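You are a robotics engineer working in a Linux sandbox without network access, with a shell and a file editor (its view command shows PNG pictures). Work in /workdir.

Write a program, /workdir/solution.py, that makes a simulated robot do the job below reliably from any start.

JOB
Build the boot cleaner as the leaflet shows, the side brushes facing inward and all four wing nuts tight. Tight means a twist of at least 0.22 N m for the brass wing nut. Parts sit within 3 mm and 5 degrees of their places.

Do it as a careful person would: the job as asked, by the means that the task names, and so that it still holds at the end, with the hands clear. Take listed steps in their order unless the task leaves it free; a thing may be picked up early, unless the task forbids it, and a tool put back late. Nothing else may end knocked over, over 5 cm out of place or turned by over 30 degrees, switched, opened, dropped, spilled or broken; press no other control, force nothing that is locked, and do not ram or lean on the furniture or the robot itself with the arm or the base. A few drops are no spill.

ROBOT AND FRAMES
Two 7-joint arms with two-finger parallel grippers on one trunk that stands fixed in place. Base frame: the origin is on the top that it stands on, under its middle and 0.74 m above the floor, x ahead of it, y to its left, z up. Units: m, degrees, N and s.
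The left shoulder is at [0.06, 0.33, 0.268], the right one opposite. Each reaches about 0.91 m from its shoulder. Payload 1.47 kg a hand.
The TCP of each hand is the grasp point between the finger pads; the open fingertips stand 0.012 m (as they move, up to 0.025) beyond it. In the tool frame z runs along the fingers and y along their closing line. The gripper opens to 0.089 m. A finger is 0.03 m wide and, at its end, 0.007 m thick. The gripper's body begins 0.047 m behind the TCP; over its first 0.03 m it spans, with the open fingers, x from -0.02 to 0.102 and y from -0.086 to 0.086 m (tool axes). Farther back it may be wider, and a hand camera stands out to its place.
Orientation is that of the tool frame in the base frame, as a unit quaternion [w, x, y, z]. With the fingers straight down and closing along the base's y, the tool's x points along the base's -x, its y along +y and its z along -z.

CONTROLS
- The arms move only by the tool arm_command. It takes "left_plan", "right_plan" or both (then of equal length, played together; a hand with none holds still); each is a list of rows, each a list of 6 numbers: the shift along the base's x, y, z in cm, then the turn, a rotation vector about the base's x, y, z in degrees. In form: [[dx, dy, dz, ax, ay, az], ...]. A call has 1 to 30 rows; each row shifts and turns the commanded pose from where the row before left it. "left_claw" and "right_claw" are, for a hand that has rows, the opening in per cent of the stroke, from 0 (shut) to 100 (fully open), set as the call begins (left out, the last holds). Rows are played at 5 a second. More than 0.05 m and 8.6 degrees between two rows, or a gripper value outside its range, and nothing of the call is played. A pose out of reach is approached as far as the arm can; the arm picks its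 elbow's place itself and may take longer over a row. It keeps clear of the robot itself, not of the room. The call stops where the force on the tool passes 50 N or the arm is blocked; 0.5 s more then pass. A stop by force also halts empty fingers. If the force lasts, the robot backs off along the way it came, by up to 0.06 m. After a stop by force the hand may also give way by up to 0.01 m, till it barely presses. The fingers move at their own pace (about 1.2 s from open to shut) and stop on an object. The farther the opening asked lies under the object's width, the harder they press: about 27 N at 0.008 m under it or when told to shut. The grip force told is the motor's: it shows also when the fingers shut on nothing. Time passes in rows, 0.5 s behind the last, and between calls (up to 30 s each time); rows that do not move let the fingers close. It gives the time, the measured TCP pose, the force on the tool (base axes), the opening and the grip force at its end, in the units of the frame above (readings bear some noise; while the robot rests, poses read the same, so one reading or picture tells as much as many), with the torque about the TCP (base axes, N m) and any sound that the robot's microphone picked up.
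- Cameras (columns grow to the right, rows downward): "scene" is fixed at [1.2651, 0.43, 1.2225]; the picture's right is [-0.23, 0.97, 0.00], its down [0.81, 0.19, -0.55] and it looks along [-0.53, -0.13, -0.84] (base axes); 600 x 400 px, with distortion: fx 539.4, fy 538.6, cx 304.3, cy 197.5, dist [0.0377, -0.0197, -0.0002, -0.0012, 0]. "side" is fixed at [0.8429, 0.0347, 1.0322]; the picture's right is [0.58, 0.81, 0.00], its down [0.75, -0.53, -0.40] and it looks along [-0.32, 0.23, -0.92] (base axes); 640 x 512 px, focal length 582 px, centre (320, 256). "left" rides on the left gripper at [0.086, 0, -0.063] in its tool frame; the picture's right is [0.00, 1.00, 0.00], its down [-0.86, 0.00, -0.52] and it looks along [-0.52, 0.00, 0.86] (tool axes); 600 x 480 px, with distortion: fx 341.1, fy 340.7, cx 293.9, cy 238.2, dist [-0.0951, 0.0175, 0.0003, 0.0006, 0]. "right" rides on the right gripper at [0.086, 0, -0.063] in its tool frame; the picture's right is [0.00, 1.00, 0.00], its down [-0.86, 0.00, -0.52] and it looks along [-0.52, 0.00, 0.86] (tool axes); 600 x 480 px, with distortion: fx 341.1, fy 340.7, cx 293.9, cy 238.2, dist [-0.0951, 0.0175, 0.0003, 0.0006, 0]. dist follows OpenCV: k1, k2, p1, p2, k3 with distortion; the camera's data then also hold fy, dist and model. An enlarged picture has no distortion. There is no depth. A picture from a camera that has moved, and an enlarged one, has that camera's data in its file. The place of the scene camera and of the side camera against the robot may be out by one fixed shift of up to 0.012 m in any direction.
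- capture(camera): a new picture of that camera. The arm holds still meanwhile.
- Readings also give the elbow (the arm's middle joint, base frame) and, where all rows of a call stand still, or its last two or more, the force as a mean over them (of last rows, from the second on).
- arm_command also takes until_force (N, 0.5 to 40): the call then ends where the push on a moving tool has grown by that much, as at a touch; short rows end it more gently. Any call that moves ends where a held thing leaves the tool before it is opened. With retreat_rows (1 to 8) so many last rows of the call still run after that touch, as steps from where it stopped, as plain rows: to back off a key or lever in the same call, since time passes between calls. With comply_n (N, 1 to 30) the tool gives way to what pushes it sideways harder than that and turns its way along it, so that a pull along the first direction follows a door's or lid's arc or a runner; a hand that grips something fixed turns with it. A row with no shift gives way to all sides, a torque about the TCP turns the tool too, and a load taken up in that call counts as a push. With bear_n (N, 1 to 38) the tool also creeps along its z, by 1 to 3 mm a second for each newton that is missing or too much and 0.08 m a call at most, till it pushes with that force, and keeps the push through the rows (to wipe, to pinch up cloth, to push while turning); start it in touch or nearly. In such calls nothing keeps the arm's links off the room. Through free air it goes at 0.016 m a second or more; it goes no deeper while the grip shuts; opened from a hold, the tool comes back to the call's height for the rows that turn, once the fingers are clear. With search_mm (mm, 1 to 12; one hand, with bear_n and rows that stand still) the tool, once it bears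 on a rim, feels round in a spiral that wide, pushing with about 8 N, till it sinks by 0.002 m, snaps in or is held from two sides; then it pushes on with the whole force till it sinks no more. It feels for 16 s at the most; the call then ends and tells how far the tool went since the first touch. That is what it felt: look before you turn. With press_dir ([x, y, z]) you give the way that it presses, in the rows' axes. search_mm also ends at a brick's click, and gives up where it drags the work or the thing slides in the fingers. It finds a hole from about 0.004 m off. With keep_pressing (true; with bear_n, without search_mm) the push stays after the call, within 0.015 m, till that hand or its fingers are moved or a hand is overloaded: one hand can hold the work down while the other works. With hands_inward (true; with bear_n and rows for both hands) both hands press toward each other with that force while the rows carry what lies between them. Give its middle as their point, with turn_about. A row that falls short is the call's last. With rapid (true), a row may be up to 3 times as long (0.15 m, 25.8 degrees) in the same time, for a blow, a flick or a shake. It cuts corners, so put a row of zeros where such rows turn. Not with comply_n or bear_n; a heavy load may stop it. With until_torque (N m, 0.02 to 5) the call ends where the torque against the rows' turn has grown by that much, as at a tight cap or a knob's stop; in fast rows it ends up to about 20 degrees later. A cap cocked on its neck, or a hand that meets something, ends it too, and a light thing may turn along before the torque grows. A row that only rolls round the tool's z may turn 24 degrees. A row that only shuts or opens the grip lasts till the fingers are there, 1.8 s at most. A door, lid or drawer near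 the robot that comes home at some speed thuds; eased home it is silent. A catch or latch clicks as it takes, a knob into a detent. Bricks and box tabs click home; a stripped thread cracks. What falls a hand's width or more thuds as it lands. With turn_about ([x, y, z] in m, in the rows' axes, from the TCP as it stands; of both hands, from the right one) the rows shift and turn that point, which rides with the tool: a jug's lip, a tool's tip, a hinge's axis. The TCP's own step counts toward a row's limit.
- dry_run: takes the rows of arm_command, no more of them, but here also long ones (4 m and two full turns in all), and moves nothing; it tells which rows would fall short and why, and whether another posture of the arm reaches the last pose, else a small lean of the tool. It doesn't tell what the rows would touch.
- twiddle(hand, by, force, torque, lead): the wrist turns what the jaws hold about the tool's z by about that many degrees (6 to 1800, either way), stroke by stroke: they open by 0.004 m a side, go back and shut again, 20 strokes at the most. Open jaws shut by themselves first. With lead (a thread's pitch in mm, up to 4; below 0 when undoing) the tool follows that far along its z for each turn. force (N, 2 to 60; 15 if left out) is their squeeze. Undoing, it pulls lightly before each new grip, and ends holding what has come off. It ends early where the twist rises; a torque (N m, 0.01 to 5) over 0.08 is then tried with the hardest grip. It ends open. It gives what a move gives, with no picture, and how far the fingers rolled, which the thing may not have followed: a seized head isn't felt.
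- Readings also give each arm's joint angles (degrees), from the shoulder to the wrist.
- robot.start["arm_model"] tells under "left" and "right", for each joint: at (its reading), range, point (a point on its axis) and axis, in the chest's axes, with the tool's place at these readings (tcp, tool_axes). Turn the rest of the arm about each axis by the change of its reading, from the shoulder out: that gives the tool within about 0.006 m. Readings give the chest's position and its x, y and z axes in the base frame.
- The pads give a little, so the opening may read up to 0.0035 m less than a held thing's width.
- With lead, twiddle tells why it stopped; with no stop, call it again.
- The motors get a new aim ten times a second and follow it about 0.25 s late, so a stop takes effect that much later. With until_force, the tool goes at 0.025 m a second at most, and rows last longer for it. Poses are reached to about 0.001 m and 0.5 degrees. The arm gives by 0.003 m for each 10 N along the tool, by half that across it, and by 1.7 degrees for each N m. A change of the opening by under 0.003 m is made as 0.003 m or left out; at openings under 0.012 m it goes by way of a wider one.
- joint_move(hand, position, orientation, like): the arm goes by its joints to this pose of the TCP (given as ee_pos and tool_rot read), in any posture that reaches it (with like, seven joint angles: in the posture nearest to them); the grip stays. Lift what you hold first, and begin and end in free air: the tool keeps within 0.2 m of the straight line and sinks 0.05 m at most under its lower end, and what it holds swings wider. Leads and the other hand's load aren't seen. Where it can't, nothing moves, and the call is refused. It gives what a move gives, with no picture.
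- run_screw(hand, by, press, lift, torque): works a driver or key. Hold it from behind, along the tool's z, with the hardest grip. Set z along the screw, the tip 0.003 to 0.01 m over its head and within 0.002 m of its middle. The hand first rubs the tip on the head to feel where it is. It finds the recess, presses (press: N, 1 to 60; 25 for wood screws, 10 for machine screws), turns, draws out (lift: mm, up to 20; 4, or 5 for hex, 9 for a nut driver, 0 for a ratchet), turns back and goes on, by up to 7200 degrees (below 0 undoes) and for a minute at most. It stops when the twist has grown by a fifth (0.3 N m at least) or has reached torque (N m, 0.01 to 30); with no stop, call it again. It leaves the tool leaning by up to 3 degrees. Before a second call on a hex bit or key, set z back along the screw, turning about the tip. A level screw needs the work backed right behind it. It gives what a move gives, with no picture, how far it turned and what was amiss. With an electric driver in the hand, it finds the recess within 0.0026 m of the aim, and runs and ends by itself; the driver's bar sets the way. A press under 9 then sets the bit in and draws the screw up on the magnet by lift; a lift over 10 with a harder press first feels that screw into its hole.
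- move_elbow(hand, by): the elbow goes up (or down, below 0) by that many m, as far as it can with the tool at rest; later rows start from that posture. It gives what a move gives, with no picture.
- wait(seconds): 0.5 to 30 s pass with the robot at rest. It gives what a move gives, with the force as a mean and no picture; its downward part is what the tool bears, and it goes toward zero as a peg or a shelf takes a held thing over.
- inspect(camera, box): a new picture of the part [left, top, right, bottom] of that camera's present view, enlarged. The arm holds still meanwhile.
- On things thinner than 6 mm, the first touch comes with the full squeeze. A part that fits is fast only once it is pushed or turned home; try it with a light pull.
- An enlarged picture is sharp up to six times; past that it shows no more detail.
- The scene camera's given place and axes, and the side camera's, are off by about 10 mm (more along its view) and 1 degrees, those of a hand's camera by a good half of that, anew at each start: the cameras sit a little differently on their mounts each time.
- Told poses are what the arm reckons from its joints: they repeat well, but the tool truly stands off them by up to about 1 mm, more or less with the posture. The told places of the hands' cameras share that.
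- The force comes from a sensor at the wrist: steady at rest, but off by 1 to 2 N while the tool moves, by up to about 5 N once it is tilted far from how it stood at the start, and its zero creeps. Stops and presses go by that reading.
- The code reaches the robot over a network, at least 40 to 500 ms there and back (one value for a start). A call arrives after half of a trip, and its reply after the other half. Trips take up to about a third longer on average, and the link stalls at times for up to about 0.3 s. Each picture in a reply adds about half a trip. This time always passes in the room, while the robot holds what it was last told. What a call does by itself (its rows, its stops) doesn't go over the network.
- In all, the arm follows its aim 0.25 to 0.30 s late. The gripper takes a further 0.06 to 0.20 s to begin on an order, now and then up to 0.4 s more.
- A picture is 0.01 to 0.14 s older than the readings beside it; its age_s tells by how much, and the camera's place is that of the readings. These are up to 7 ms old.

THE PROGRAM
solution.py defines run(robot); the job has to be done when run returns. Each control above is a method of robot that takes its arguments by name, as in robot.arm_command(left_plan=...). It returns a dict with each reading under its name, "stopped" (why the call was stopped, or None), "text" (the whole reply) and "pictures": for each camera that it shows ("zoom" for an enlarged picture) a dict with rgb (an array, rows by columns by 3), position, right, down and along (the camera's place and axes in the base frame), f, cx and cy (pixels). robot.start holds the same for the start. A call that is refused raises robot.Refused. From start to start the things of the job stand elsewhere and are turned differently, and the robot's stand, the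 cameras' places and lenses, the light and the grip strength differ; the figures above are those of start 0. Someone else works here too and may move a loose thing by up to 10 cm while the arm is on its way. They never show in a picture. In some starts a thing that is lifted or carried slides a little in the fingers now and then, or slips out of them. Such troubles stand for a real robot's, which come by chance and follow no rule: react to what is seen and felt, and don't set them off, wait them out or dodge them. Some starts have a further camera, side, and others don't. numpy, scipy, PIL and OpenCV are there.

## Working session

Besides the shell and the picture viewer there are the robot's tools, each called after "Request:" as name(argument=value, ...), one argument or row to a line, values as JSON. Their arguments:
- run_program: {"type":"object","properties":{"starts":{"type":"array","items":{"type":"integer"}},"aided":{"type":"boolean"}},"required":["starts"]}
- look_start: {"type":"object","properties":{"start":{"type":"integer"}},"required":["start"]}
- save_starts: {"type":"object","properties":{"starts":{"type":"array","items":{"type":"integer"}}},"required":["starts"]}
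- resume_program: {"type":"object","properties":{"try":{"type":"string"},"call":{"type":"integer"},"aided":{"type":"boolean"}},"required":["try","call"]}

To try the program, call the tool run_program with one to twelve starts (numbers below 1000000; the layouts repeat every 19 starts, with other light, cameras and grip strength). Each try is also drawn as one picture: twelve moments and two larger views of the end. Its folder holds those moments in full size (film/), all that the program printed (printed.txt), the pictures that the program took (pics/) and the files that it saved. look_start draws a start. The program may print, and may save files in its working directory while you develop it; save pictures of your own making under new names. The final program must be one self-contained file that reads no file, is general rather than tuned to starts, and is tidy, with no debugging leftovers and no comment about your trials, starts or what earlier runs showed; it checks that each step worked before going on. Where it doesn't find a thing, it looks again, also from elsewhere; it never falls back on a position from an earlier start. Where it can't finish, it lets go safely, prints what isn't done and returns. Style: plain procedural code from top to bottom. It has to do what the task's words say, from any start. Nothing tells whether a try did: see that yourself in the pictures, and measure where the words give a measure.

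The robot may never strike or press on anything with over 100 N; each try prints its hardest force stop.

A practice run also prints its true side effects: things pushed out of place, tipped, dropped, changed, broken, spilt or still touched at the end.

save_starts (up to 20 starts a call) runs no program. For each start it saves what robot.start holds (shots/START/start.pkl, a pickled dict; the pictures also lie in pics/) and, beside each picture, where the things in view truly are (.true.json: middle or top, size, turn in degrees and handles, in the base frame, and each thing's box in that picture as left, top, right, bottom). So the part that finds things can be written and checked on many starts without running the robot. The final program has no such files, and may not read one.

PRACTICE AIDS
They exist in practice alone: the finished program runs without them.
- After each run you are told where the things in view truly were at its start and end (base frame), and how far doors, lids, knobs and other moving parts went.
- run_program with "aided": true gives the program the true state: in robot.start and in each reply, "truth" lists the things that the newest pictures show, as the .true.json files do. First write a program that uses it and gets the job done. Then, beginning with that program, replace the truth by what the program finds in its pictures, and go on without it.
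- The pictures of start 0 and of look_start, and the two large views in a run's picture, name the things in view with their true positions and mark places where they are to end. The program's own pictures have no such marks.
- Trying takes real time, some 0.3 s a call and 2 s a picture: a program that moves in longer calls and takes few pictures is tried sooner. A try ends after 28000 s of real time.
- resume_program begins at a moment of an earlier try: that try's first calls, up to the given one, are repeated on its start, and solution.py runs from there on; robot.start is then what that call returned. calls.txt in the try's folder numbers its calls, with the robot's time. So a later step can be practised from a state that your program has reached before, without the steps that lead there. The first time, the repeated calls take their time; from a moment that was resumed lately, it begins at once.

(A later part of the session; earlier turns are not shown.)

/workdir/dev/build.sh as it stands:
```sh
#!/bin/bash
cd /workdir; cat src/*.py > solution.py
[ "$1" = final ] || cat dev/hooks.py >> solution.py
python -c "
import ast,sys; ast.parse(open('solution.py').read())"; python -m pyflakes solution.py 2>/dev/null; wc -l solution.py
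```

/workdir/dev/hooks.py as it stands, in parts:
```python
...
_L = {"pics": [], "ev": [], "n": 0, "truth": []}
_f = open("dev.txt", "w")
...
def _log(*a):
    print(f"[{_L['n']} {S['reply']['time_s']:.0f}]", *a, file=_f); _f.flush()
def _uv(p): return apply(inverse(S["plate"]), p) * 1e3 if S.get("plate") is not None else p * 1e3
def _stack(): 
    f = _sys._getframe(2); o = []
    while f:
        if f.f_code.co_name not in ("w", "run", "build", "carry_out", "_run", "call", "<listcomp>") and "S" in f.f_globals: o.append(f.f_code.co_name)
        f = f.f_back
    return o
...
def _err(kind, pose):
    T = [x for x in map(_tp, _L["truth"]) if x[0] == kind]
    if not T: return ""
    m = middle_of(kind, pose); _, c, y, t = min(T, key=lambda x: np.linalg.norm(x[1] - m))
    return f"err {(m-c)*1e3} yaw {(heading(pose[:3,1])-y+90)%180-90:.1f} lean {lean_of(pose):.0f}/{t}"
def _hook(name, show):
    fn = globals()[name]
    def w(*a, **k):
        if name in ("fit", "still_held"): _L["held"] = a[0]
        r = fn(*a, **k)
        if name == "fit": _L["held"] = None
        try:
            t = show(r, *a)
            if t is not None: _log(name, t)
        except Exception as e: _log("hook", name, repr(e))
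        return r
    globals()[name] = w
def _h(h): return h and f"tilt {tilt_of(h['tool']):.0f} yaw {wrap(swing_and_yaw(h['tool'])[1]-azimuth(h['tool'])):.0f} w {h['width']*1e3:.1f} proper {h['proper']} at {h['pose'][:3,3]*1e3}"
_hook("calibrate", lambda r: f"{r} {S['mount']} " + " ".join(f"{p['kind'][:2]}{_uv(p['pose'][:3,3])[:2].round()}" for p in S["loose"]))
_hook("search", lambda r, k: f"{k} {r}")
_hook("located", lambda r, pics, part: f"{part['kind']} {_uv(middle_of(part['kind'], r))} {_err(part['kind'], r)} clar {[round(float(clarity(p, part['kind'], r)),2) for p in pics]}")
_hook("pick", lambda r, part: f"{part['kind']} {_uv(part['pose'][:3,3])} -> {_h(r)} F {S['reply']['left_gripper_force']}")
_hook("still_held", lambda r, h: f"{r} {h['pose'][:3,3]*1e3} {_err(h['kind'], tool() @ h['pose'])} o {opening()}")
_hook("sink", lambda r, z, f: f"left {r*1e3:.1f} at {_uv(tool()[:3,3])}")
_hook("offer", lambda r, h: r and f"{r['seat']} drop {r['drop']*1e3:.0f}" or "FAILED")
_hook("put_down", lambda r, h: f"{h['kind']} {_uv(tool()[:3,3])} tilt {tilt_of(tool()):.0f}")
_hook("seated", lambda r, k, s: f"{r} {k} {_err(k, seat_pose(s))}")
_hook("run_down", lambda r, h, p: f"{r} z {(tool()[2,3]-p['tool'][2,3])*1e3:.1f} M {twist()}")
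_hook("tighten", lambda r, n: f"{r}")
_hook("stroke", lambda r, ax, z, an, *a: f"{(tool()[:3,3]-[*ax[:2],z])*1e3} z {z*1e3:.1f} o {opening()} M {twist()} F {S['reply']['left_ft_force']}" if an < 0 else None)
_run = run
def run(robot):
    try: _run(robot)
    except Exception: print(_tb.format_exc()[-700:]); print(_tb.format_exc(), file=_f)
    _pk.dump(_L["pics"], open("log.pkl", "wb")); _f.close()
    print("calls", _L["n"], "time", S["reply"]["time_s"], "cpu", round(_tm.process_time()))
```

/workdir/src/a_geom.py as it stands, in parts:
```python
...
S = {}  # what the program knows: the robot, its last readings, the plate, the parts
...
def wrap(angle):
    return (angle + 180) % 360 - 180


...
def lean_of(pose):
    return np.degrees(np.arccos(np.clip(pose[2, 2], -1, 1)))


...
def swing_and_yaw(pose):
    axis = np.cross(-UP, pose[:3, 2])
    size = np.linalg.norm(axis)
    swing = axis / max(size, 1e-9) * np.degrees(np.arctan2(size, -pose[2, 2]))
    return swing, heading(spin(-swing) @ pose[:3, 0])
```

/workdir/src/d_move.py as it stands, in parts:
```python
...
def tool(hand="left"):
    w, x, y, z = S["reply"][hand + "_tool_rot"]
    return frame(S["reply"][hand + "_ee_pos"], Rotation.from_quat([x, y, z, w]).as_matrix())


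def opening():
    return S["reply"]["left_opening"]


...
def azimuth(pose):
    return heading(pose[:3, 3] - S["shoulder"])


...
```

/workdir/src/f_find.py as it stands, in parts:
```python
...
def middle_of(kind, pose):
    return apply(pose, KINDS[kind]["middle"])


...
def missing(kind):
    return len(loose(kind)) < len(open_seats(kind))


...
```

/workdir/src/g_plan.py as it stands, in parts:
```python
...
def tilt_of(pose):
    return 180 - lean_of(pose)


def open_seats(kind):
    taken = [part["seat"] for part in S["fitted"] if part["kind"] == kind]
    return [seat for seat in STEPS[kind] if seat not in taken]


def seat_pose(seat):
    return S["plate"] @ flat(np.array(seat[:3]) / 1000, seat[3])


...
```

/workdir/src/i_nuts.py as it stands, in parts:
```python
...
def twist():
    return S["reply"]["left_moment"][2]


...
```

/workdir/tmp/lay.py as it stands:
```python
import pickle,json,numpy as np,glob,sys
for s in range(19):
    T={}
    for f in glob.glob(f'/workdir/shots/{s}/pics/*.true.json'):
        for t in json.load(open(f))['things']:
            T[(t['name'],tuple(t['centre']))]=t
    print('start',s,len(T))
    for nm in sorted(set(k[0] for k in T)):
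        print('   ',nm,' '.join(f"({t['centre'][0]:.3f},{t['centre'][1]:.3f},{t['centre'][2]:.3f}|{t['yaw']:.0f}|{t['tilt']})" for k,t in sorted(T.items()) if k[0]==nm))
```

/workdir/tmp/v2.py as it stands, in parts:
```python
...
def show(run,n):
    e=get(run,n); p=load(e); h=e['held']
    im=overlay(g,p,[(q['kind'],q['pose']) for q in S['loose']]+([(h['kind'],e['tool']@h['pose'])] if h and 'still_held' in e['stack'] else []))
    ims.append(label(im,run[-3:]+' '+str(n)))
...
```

```bash
cd /workdir && cat src/h_handle.py src/i_nuts.py; cat dev/rl.py; cat tmp/t12.py
```

```text
# ---------------------------------------------------------------- looking round

# Places to look from when a part is missing: u, v and height, then the hand's yaw and tilt against the plate.
LOOKOUTS = ([(u, -0.06, 0.28, -90, 20) for u in (-0.27, 0, 0.26)] + [(u, 0.02, 0.24, -45, 20) for u in (0.28, 0.05, -0.2)]
            + [(u, -0.1, 0.22, -90, 25) for u in (-0.36, -0.18, 0, 0.18)] + [(u, 0, 0.22, 45, 0) for u in (0.25, 0, -0.25)])


def capture(camera="left"):
    return prepared(call("capture", camera=camera)["pictures"][camera])


def look():
    return add_evidence(capture())


def over_plate(u, v, z, yaw, tilt=0):
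    return frame([*apply(S["plate"], [u, v, 0])[:2], z], fingers_down(heading(S["plate"][:3, 0]) + yaw, tilt))


def capture_from(pose):
    glide(pose)
    raise_elbow()
    return capture()


def find_plate():
    """Finds the base plate with the hand's camera, starting where the room's camera shows it."""
    S["plate"] = spot_plate(capture("scene"))
    views = [over_plate(0, -0.03, 0.36, 90)] if S["plate"] is not None else []
    views += [frame([*(S["shoulder"] + 0.45 * toward(yaw))[:2], 0.38], fingers_down(yaw, 25)) for yaw in (0, -30, 30, -60)]
    for view in views:
        picture = capture_from(view)
        S["plate"] = spot_plate(picture)
        if S["plate"] is not None:
            return picture
    return None


def calibrate():
    """Measures the plate and the camera's mount from several sides, and notes the parts that lie round."""
    for height in (0.2, 0.23):
        first = find_plate()
        if first is None:
            return False
        close = [capture_from(over_plate(0, 0, height, yaw)) for yaw in (90, 0, -90)]
        wide = [capture_from(over_plate(u, -0.04, 0.3, -90, 20)) for u in (0.26, 0, -0.27)]
        S["plate"], share = fit_edges([first, *close, *wide], "plate", S["plate"], S["plate"], [30, 30, 1, 0, 0, 3],
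                                      [25, 14, 8, 4, 3, 2, 2, 1.5, 1, 1, 0.7], mount_give=[10, 10, 10, 1.5, 1.5, 1.5])
        if share > 0.25:
            S["wood"] = wood_tone(wide[1])
            for picture in wide:
                take_stock(add_evidence(picture))
            return True
        S["mount"] = np.zeros(6)
        glide(at_height(tool(), 0.36))
    return False


def search(kind, near):
    """Looks round a place, then over the whole bench, for a missing part; returns it if it lies loose."""
    S["searches"] += 1
    before = [middle_of(kind, part["pose"]) for part in loose(kind)]
    views = [over_plate(u, v, z, yaw + (0, 30, -30)[S["searches"] % 3], tilt) for u, v, z, yaw, tilt in LOOKOUTS]
    views = [view_of(near), view_of(near, 70)] + sorted(views, key=lambda view: np.linalg.norm(view[:2, 3] - near[:2]))
    for view in views:
        if view is not None and reachable(view) and travel(view, width=STROKE):
            take_stock(look(), kind)
            if not missing(kind):
                return next((part for part in loose(kind) if not count_near(before, middle_of(kind, part["pose"]))), None)
    S["doubts"] = []
    return None


# ---------------------------------------------------------------- carrying

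def travel(goal, held=None, width=None):
    """Takes the hand to a pose: up, across over whatever stands between, and down."""
    points = bulk(held, max(opening(), width or 0))
    start, over = aloft(tool(), held), aloft(goal, held)
    heights = np.maximum(S["wide heights"], 0.05)
    way = between(start, over, np.linspace(0, 1, 40), S["reply"]["left_joint angles"][6])
    level = max(pose[2, 3] - clearance(apply(pose, points), heights) for pose in way) + (0.03 if held else 0.02)
    if tool()[2, 3] < level - 0.005 and not glide(at_height(start, level), gently=bool(held)):
        return False
    if not glide(at_height(over, max(level, goal[2, 3])), width, gently=bool(held)):
        return False
    raise_elbow()
    return lower(goal, held)


def lower(goal, held=None, force=6):
    """Goes down to a pose, briskly through free air and by feel near things; tells whether nothing was met."""
    margin = (0.025 if held else 0.012) - clearance(apply(goal, bulk(held, opening())), S["wide heights"])
    free = raised(goal, max(margin, 0))
    if tool()[2, 3] > free[2, 3] + 0.003 or margin <= 0:
        if not glide(free):
            return False
    return margin <= 0 or glide(goal, until_force=force)


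def settle(goal):
    """Trims the tool's place sideways till the readings agree with a pose."""
    for _ in range(3):
        error = (goal - tool())[:2, 3]
        if np.linalg.norm(error) < 0.0004:
            return
        glide(frame([*(-0.25 * error), 0]) @ goal)


def sink(goal, force, rock=0.0):
    """Goes straight down toward a pose, rocking if asked, till the tool is held up; returns how far above it stays."""
    for _ in range(6):
        before = tool()[2, 3]
        count = int(abs(before - goal[2, 3]) / (0.002 if rock else 0.045)) + 1
        way = [frame([*goal[:2, 3], z], spin(rock * toward(90 * n) * (n < count)) @ goal[:3, :3])
               for n, z in enumerate(np.linspace(before, goal[2, 3], count + 1))][:31]
        rows = rows_through([tool() if rock else way[0]] + way[1:])
        stopped = call("arm_command", left_plan=rows, until_force=force)["stopped"]
        if not stopped and count <= 30 or before - tool()[2, 3] < 0.001:
            break
    return tool()[2, 3] - goal[2, 3]


def squeezing():
    return S["reply"]["left_gripper_force"] > 8 and opening() > 0.003


def still_held(held):
    """Looks at the part in the hand and corrects where it sits; tells whether it is still there."""
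    if squeezing() and held["proper"]:
        held["pose"] = in_hand(add_evidence(capture(), 0.11), held)
    return squeezing()


def above_grip(held):
    """The pose over a grip from which the part is looked at once more."""
    lowest = apply(held["tool"], hand_cloud(round(1000 * held["opening"])))[:, 2].min()
    top = apply(held["tool"] @ held["pose"], KINDS[held["kind"]]["corners"])[:, 2].max()
    return raised(held["tool"], max(0.066, top + 0.02) - lowest)


def approach(part):
    """Finds a part afresh from above, then from close by; returns it, and its grip with the hand over it."""
    kind, middle = part["kind"], middle_of(part["kind"], part["pose"])
    view = view_of(middle)
    if view is None or not travel(view, width=STROKE):
        return part, None
    views = [look()]
    take_stock(views[0], kind)
    part = min(loose(kind), key=lambda other: np.linalg.norm(middle_of(kind, other["pose"]) - middle), default=None)
    if not part or np.linalg.norm((middle_of(kind, part["pose"]) - middle)[:2]) > 0.04:
        return None, None
    while True:
        held = choose_grip(kind, part["pose"])
        stand = above_grip(held) if held else view_of(middle, 70)
        if stand is None or not held and len(views) > 1:
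            return part, None
        near = len(views) > 1 and np.linalg.norm((stand - tool()) * [1, 1, 1, 15]) < 0.3
        if not (glide(stand, held["opening"], until_force=15) if near else travel(stand, width=held and held["opening"])):
            return part, None
        if near or len(views) > 2:
            return part, held
        views.append(look())
        pose = located(views, part)
        if pose is None:
            S["doubts"].append(middle_of(kind, part["pose"]))
            forget(part)
            return None, None
        part["pose"] = pose


def take(part, held):
    """Goes down, closes the fingers on a part and lifts it; tells whether it came along."""
    lower(held["tool"])
    if tool()[2, 3] < held["tool"][2, 3] + 0.003:
        grip(held["width"] - 0.009)
        if not held["proper"]:
            grip(opening() - 0.009 if squeezing() else 0.004)
        if squeezing():
            held["proper"] &= abs(opening() - held["width"]) < 0.004
            held.update(tool=tool(), pose=inverse(tool()) @ held["tool"] @ held["pose"], width=opening())
            held["pose"] = squared(held)
            if glide(above_grip(held), until_force=20) and squeezing():
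                forget(part)
                return True
            if squeezing():
                sink(held["tool"], 4)
        grip(held["opening"])
    S["misses"].append(held["tool"])
    glide(above_grip(held))
    return False


def put_down(held):
    """Sets a held part on a free part of the board, upright or nearer to it if the grip allows; returns the part."""
    kind = held["kind"]
    turns = [(turn, 0.004) for turn in rightings(held)] + [((held["tool"] @ held["pose"])[:3, :3], 0.012)]
    places = (free_place(held, turn, drop) for turn, drop in turns)
    place = next((place for place in places if place is not None), held["tool"])
    for _ in range(2):
        if squeezing() and travel(raised(place, 0.035), held):
            break
    if not squeezing():
        return None
    sink(at_height(tool(), place[2, 3] - 0.008), 3)
    part = {"kind": kind, "pose": tool() @ held["pose"]}
    grip(held["width"] + spare_at(tool()))
    if abs(tool()[2, 1]) > 0.45:
        glide(tool() @ frame(-0.04 * UP))
    glide(raised(tool(), 0.05), gently=True)
    S["loose"].append(part)
    map_heights()
    return part


# ---------------------------------------------------------------- putting parts in their seats

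def offer(held):
    """Lowers a held part onto its pins or studs; returns the plan that got it there, or None."""
    kind, lead = held["kind"], HANDLING[held["kind"]]["lead"]
    shifts = [0 * X, 0 * X] + [0.0016 * toward(yaw) for yaw in (0, 180, 90, 270)]
    for _ in range(9):
        plan, before = shifts and squeezing() and seat_for(held), held["pose"]
        if not plan:
            break
        ready = frame(shifts[0]) @ raised(plan["tool"], lead - plan["drop"] + 0.005)
        if not travel(raised(ready, 0.025), held) or not still_held(held) or held["pose"] is not before:
            continue
        if lower(ready, held):
            settle(ready)
        goal = frame(shifts.pop(0)) @ raised(plan["tool"], -0.003)
        left = sink(goal, 4) - 0.003 + plan["drop"]
        if squeezing() and left < lead - (0.0015 if kind == "wing nut" else 0.005):
            if kind != "wing nut" and left - plan["drop"] > 0.001:
                sink(goal, 15, rock=1.0)
            return plan
        glide(raised(tool(), 0.01))
    return None


def fit(held):
    """Puts a held part in its seat or, failing that, down on the board; returns the part if it lies loose again."""
    kind, plan = held["kind"], offer(held)
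    if not plan:
        return put_down(held) if squeezing() else None
    if kind == "wing nut":
        run_down(held, plan)
    grip(held["width"] + (0.014 if kind == "wing nut" else 0.007))
    glide(aloft(tool()))
    glide(tool(), 0.06)
    check_seat(look(), kind, plan["seat"])
    return None


def fill_seats(kind):
    """Fills every open seat of a kind, looking for parts that have gone astray; tells whether it did."""
    part, tried, place, searches = None, [], S["plate"][:3, 3], 0
    for _ in range(12 + 5 * len(STEPS[kind])):
        if missing(kind) and not part:
            part = search(kind, place)
            searches += missing(kind)
        if not open_seats(kind) or searches > 3 and not loose(kind):
            break
        part = part or min(loose(kind), default=None, key=lambda other: (
            count_near(tried, middle_of(kind, other["pose"])), np.linalg.norm((other["pose"] - S["plate"])[:3, 3])))
        if not part:
            continue
        place = middle_of(kind, part["pose"])
        part, held = approach(part)
        if held and take(part, held):
            part = fit(held)
            place = tool()[:3, 3]
        else:
            tried.append(place)
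            part = None
    return not open_seats(kind)


def carry_out(kind):
    """One step of the leaflet, with a look at its parts in their seats before the next; tells whether it is done."""
    if not fill_seats(kind):
        return False
    travel(over_plate(0, -0.03, 0.26, -90, 20), width=STROKE)
    picture = look()
    for part in [part for part in S["fitted"] if part["kind"] == kind and in_sight(picture, part)]:
        S["fitted"] = [other for other in S["fitted"] if other is not part]
        check_seat(picture, kind, part["seat"])
    return fill_seats(kind)


# ---------------------------------------------------------------- screwing the nuts on

def stroke(axis, z, angle, width, **options):
    """Sets the fingers, then rolls the hand about a stud while it moves over the stud and to a height."""
    count = int(abs(angle) / 23.5) + 1
    shift = 100 * (np.array([*axis[:2], z]) - tool()[:3, 3]) / count
    rows = [[0.0] * 6] * 3 + [[*shift.tolist(), 0.0, 0.0, angle / count]] * count
    return call("arm_command", left_plan=rows, left_claw=claw(width), **options)["stopped"]


def run_down(held, plan):
    """Spins a nut that rests on its stud down onto the rail, half a turn at a time."""
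    stud, width = seat_pose(plan["seat"])[:3, 3], held["width"]
    about, first = (stud - tool()[:3, 3]) * [1, 1, 0], swing_and_yaw(tool())[1]
    stopped = call("arm_command", left_plan=[[0.0, 0.0, 0.0, 0.0, 0.0, -7.5]] * 24, bear_n=4, until_torque=0.2,
                   turn_about=about.tolist())["stopped"]
    z, lowest, stops = tool()[2, 3], plan["tool"][2, 3] - 0.002, 0
    for _ in range(36):
        back = 90 + wrap(first - swing_and_yaw(tool())[1] - 90)
        stroke(stud, z, back, width - 0.009 if stopped else width + 0.014)
        z = max(z - 0.000625 * (not stopped), lowest)
        stopped = stroke(stud, z, -180, width - 0.009, until_torque=0.15)
        stops += bool(stopped)
        if stopped and z < lowest + 0.007 or stops > 3 or not squeezing():
            return


def twist():
    return S["reply"]["left_moment"][2]


def tighten(nut):
    """Takes a nut across its boss, where the wings can't slip, and turns it tight; tells whether it is."""
    stud = nut["pose"][:3, 3]
    yaw = azimuth(nut["pose"]) + (heading(nut["pose"][:3, 1]) - azimuth(nut["pose"]) + 50) % 180 - 50
    goal = frame(stud + UP * (0.004 + tip_length(0.017)), fingers_down(yaw))
    travel(raised(goal, 0.025), width=0.03)
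    settle(raised(goal, 0.025))
    if sink(goal, 5) > 0.003:
        glide(raised(tool(), 0.04))
        return False
    idle = twist()
    grip(0.007)
    for _ in range(3):
        call("arm_command", left_plan=[[0.0, 0.0, 0.0, 0.0, 0.0, -3.0]] * 30, until_torque=0.55)
        if twist() - idle > 0.3 or S["reply"]["left_joint angles"][6] < -70:
            break
    tight = squeezing() and twist() - idle > 0.3
    nut["pose"] = flat(stud, swing_and_yaw(tool())[1] + 90)
    grip(0.03)
    glide(raised(tool(), 0.04))
    return tight


# ---------------------------------------------------------------- the job

def build():
    """Works through the leaflet; returns what is left undone."""
    if not calibrate():
        return "everything: the base plate was not found"
    for kind in STEPS:
        if not carry_out(kind):
            return f"{len(open_seats(kind))} x {kind} and the steps after it"
    slack = [nut for nut in S["fitted"] if nut["kind"] == "wing nut"]
    for _ in range(4):
        slack = [nut for nut in slack if not tighten(nut)]
    return f"{len(slack)} x tightening a wing nut" if slack else None


def run(robot):
    start = robot.start
    arm = {name: np.array(value, float) for name, value in start["arm_model"]["left"].items()}
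    chest = frame(start["chest position"], np.array(start["chest axes"]).T)
    S.update(robot=robot, reply=start, arm=arm, chest=chest, shoulder=apply(chest, arm["point"][0]),
             mount=np.zeros(6), fitted=[], loose=[], doubts=[], misses=[], searches=-1)
    park_right_arm()
    glide(at_height(tool(), 0.38))
    undone = build()
    glide(at_height(tool(), 0.3))
    print(f"Not done: {undone}." if undone else "The boot cleaner is built and its wing nuts are tight.")
"""loader for hook logs"""
import pickle,glob,json,cv2,numpy as np,sys,time
from data import source,montage,overlay,evim
exec(source('abcdefghi')); g=globals(); np.set_printoptions(precision=1,suppress=True,linewidth=200)
_st=pickle.load(open('/workdir/shots/0/start.pkl','rb'))
S.update(doubts=[],misses=[],searches=-1,arm={k:np.array(v,float) for k,v in _st['arm_model']['left'].items()},chest=frame(_st['chest position'],np.array(_st['chest axes']).T),shoulder=np.array([.06,.33,.268]))
def entries(pat):
    for f in sorted(glob.glob(f'/workdir/runs/{pat}/log.pkl')):
        L=pickle.load(open(f,'rb')); d=f[:-8]; names=sorted((x[:-4] for x in glob.glob(d+'/pics/*.png') if not x.split('/')[-1].startswith('000')),key=lambda x:int(x.split('/')[-1].split('_')[0]))
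        for i,e in enumerate(L): e['dir']=d; e['file']=names[i]; e['run']=d.split('/')[-1]; e['prev']=L[i-1]; e['last']=L[-1]; e['all']=L; yield e
def load(e,ev=True):
    b=e['file']; p=json.load(open(b+'.json')); p['rgb']=cv2.imread(b+'.png')[:,:,::-1].copy()
    S.update({k:v for k,v in e['S'].items()})
    if S.get('wood') is None: S.update({k:e['last']['S'][k] for k in('mount','wood','plate')})
    R=Rotation.from_matrix(e['tool'][:3,:3]).as_quat()
    S['reply']={'left_ee_pos':e['tool'][:3,3],'left_tool_rot':[R[3],*R[:3]],'left_opening':e['opening'],'left_gripper_force':25,'left_joint angles':e['q']}
    q=prepared(p); q['rgb']=np.clip(np.exp(q['tones'])-15,0,255).astype(np.uint8); q['e']=e
    return add_evidence(q) if ev else q
def get(run,n): return [e for e in entries(run) if e['n']==n][0]
def label(im,t): im=np.ascontiguousarray(im); cv2.putText(im,t,(4,16),0,.55,(255,0,0),2); return im
def truths(e,kind): return [t for t in e['truth'] if {'spacer sleeve':'sleeve','brass wing nut':'wing nut'}.get(t['name'],t['name'])==kind]
def uv(p): return apply(inverse(S['plate']),p)*1e3
# planner test on layouts, or 'odd' poses
import sys,time; sys.path.insert(0,'/workdir/dev')
from rl import *
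from data import truth_pose
from lay import layout
S['reply']=g['_st']
def desc(h):
    R=h['tool']; roll=np.degrees(np.arcsin(R[2,1])); pitch=np.degrees(np.arcsin(R[2,0])); return (f"p{pitch:.0f}" if abs(pitch)>1 else '')+(f"r{roll:.0f}" if abs(roll)>1 else '')+('' if h['proper'] else 'i')
def step(kind,p):
    h=choose_grip(kind,p['pose'])
    if not h: return None
    forget(p); h['pose']=squared(h); pl=seat_for(h); d=desc(h)
    if pl: S['fitted'].append(dict(kind=kind,seat=pl['seat'],pose=seat_pose(pl['seat']))); return f" D{d}"+(f"/{pl['drop']*1e3:.0f}" if pl['drop']>0.0005 else '')
    for n,(turn,drop) in enumerate([(t,0.004) for t in rightings(h)]+[((h['tool']@h['pose'])[:3,:3],0.012)]):
        f=free_place(h,turn,drop)
        if f is not None: break
    else: return ' NOPLACE'
    P=f@h['pose']; le=lean_of(P); goal=0 if le<60 else 90 if le<150 and not(kind=='wing nut' and le>110) else le
    ax=np.cross(P[:3,2],UP); R=spin(ax/(np.linalg.norm(ax)+1e-9)*(le-goal))@P[:3,:3]
    S['loose'].append(dict(kind=kind,pose=laid(kind,R,middle_of(kind,P),BOARD_Z))); return f" {'R' if drop<0.01 else 'F'}{d}>{le:.0f}@{tilt_of(f):.0f}"
def solve(kind,only=None):
    o=''
    for it in range(14):
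        P=sorted(loose(kind),key=lambda p:np.linalg.norm(p['pose'][:3,3]-S['plate'][:3,3]))
        if only: P=S['loose'][-1:]
        if not P or only and ' D' in o or it>4 and only: break
        for p in P:
            r=step(kind,p)
            if r: break
            o+=' X'
        if not r: o+=' STUCK'; S['loose']=[q for q in S['loose'] if q['kind']!=kind]; break
        o+=r
    return o
def setup(s):
    T,c,a,u,v=layout(s); S['plate']=flat([*c,PLATE_Z],a); S['fitted']=[]; S['loose']=[dict(zip(('kind','pose'),truth_pose(g,t))) for t in T]
if sys.argv[1]=='odd':
    for kind,rest in (('sole brush',(90,0,0)),('sole brush',(180,0,0)),('sole brush',(35,0,0)),('sole brush',(130,0,0)),('sleeve',(0,90,0)),('side brush',(90,0,0)),('side brush',(-90,0,0)),('top rail',(90,0,0)),('wing nut',(0,123,0))):
        o=f'{kind} {rest}'; t0=time.time()
        for yaw,u in ((90,-230),(30,230)):
            setup(1); order=list(STEPS); done=order[:order.index(kind)]
            S['fitted']=[dict(kind=k,seat=x,pose=seat_pose(x)) for k in done for x in STEPS[k]]
            S['loose']=[q for q in S['loose'] if q['kind'] not in done+[kind]]
            S['loose'].append(dict(kind=kind,pose=laid(kind,S['plate'][:3,:3]@spin(UP*yaw)@spin(rest),apply(S['plate'],[u/1e3,0,0]),BOARD_Z)))
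            o+=' |'+solve(kind,True)
        print(o,round(time.time()-t0),flush=True)
else:
  for s in map(int,sys.argv[1:]):
    setup(s); t0=time.time(); print(s,'|'.join(solve(k) for k in STEPS),round(time.time()-t0),flush=True)
```

```bash
cd /workdir && python - <<'EOF'
s=open('dev/hooks.py').read()
i=s.index('def _hook(name, show):')
s=s[:i]+'''def _hook(name, show):
    fn = globals()[name]
    def w(*a, **k):
        if name in ("fit", "still_held"): _L["held"] = a[0]
        t0 = _tm.process_time()
        r = fn(*a, **k)
        if name == "fit": _L["held"] = None
        try:
            t = show(r, *a)
            if t is not None: _log(name, t, f"cpu{_tm.process_time()-t0:.0f}" if _tm.process_time()-t0 > 4 else "")
        except Exception as e: _log("hook", name, repr(e))
        return r
    globals()[name] = w
def _h(h): return h and f"pitch {np.degrees(np.arcsin(h['tool'][2,0])):.0f} roll {np.degrees(np.arcsin(h['tool'][2,1])):.0f} yaw {wrap(swing_and_yaw(h['tool'])[1]-azimuth(h['tool'])):.0f} w {h['width']*1e3:.1f} proper {h['proper']} at {h['pose'][:3,3]*1e3}"
def _p(p): return p and f"{p['kind']} {_uv(middle_of(p['kind'], p['pose'])).round()} lean {lean_of(p['pose']):.0f}"
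def _stock(): return " ".join(f"{p['kind'][:2]}{_uv(p['pose'][:3,3])[:2].round().astype(int)}".replace(' ',',').replace(',,',',') for p in S["loose"])
_hook("calibrate", lambda r: f"{r} {S['mount']} " + _stock())
_hook("search", lambda r, k, n: f"{k} near {_uv(n).round()} -> {_p(r)} missing {missing(k)}")
_hook("located", lambda r, pics, part: f"{part['kind']} " + (f"{_uv(middle_of(part['kind'], r))} {_err(part['kind'], r)}" if r is not None else "NONE") + f" sc {S['dbg'][1]*100} cl {np.ravel(S['dbg'][2])*100}")
_hook("approach", lambda r, part: None if r[1] else f"NOGRIP {_p(part)} -> {_p(r[0])}")
_hook("take", lambda r, part, h: f"{'ok' if r else 'MISSED'} {_p(part)} -> {_h(h)} F {S['reply']['left_gripper_force']}")
_hook("still_held", lambda r, h: f"{r} {h['pose'][:3,3]*1e3} {_err(h['kind'], tool() @ h['pose'])} o {opening()} sc {S['dbg'][1]*100}")
_hook("sink", lambda r, g, f: f"{f} left {r*1e3:.1f} at {_uv(tool()[:3,3])}")
_hook("offer", lambda r, h: r and f"{r['seat']} drop {r['drop']*1e3:.0f}" or "FAILED")
_hook("put_down", lambda r, h: f"{_p(r)} tilt {tilt_of(tool()):.0f}")
_hook("check_seat", lambda r, pic, k, s: None if _stack()[2:3] == ["take_stock"] and s in open_seats(k) else f"{'EMPTY' if s in open_seats(k) else 'full'} {k} {s} {_err(k, seat_pose(s))} cl {S['dbg2'][0]*100} d {S['dbg2'][1]:.2f}")
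_hook("carry_out", lambda r, k: f"{k} {r}")
_hook("run_down", lambda r, h, p: f"z {(tool()[2,3]-p['tool'][2,3])*1e3:.1f} M {twist()}")
_hook("tighten", lambda r, n: f"{r}")
_hook("stroke", lambda r, ax, z, an, *a: f"{(tool()[:3,3]-[*ax[:2],z])*1e3} z {z*1e3:.1f} o {opening()} M {twist()} F {S['reply']['left_ft_force']}" if an < 0 else None)
_run = run
def run(robot):
    try: _run(robot)
    except Exception: print(_tb.format_exc()[-700:]); print(_tb.format_exc(), file=_f)
    _pk.dump(_L["pics"], open("log.pkl", "wb")); _f.close()
    print("calls", _L["n"], "time", S["reply"]["time_s"], "cpu", round(_tm.process_time()))
'''
open('dev/hooks.py','w').write(s)
EOF
dev/build.sh; ls runs | tail -8; cat dev/lay.py
```

```text
1568 solution.py
015_start34
015_start35
015_start36
015_start37
016_start0
016_start1
016_start12
016_start6
import json,glob,numpy as np
def layout(s):
    T={}
    for f in glob.glob(f'/workdir/shots/{s}/pics/*.true.json'):
        for t in json.load(open(f))['things']: T[(t['name'],tuple(t['centre']))]=t
    T=list(T.values()); r=[t for t in T if t['name']=='top rail']
    d=np.array(r[0]['centre'][:2])-r[1]['centre'][:2]; d*=np.sign(d[0]); a=np.arctan2(d[1],d[0])
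    u=np.array([np.cos(a),np.sin(a)]); v=np.array([-u[1],u[0]])
    c=np.mean([t['centre'][:2] for t in r],0)-0.0145*v
    return T,c,np.degrees(a),u,v
if __name__=='__main__':
  for s in range(19):
    T,c,a,u,v=layout(s); o=f'{s} c({c[0]:.3f},{c[1]:.3f}) a{a:.0f}'
    for nm,k in(('brass wing nut','N'),('spacer sleeve','S'),('sole brush','B'),('side brush','D'),('top rail','R')):
        o+=' '+k
        for t in sorted([t for t in T if t['name']==nm],key=lambda t:t['centre'][0]+t['centre'][1]):
            p=np.array(t['centre'][:2])-c; U,V=p@u*1e3,p@v*1e3; r=np.hypot(t['centre'][0]-.06,t['centre'][1]-.33); y=(t['yaw']-a+180)%360-180
            if k=='N': o+=f"({U:.0f},{V:.0f},z{t['centre'][2]*1e3:.0f},y{y:.0f},t{t['tilt']},r{r*100:.0f})"
            elif k=='S': o+=f"({U:.0f},{V:.0f})"+(f"t{t['tilt']}" if t['tilt'] else '')
            elif abs(V-14)>4 or abs((y+90)%180-90)>2 or t['tilt']: o+=f"({U:.0f},{V:.0f},y{y:.0f})"+(f"t{t['tilt']}" if t['tilt'] else '')
            elif k=='D': o+=f"[{U:.0f},y{y:.0f}]"
    print(o)
```

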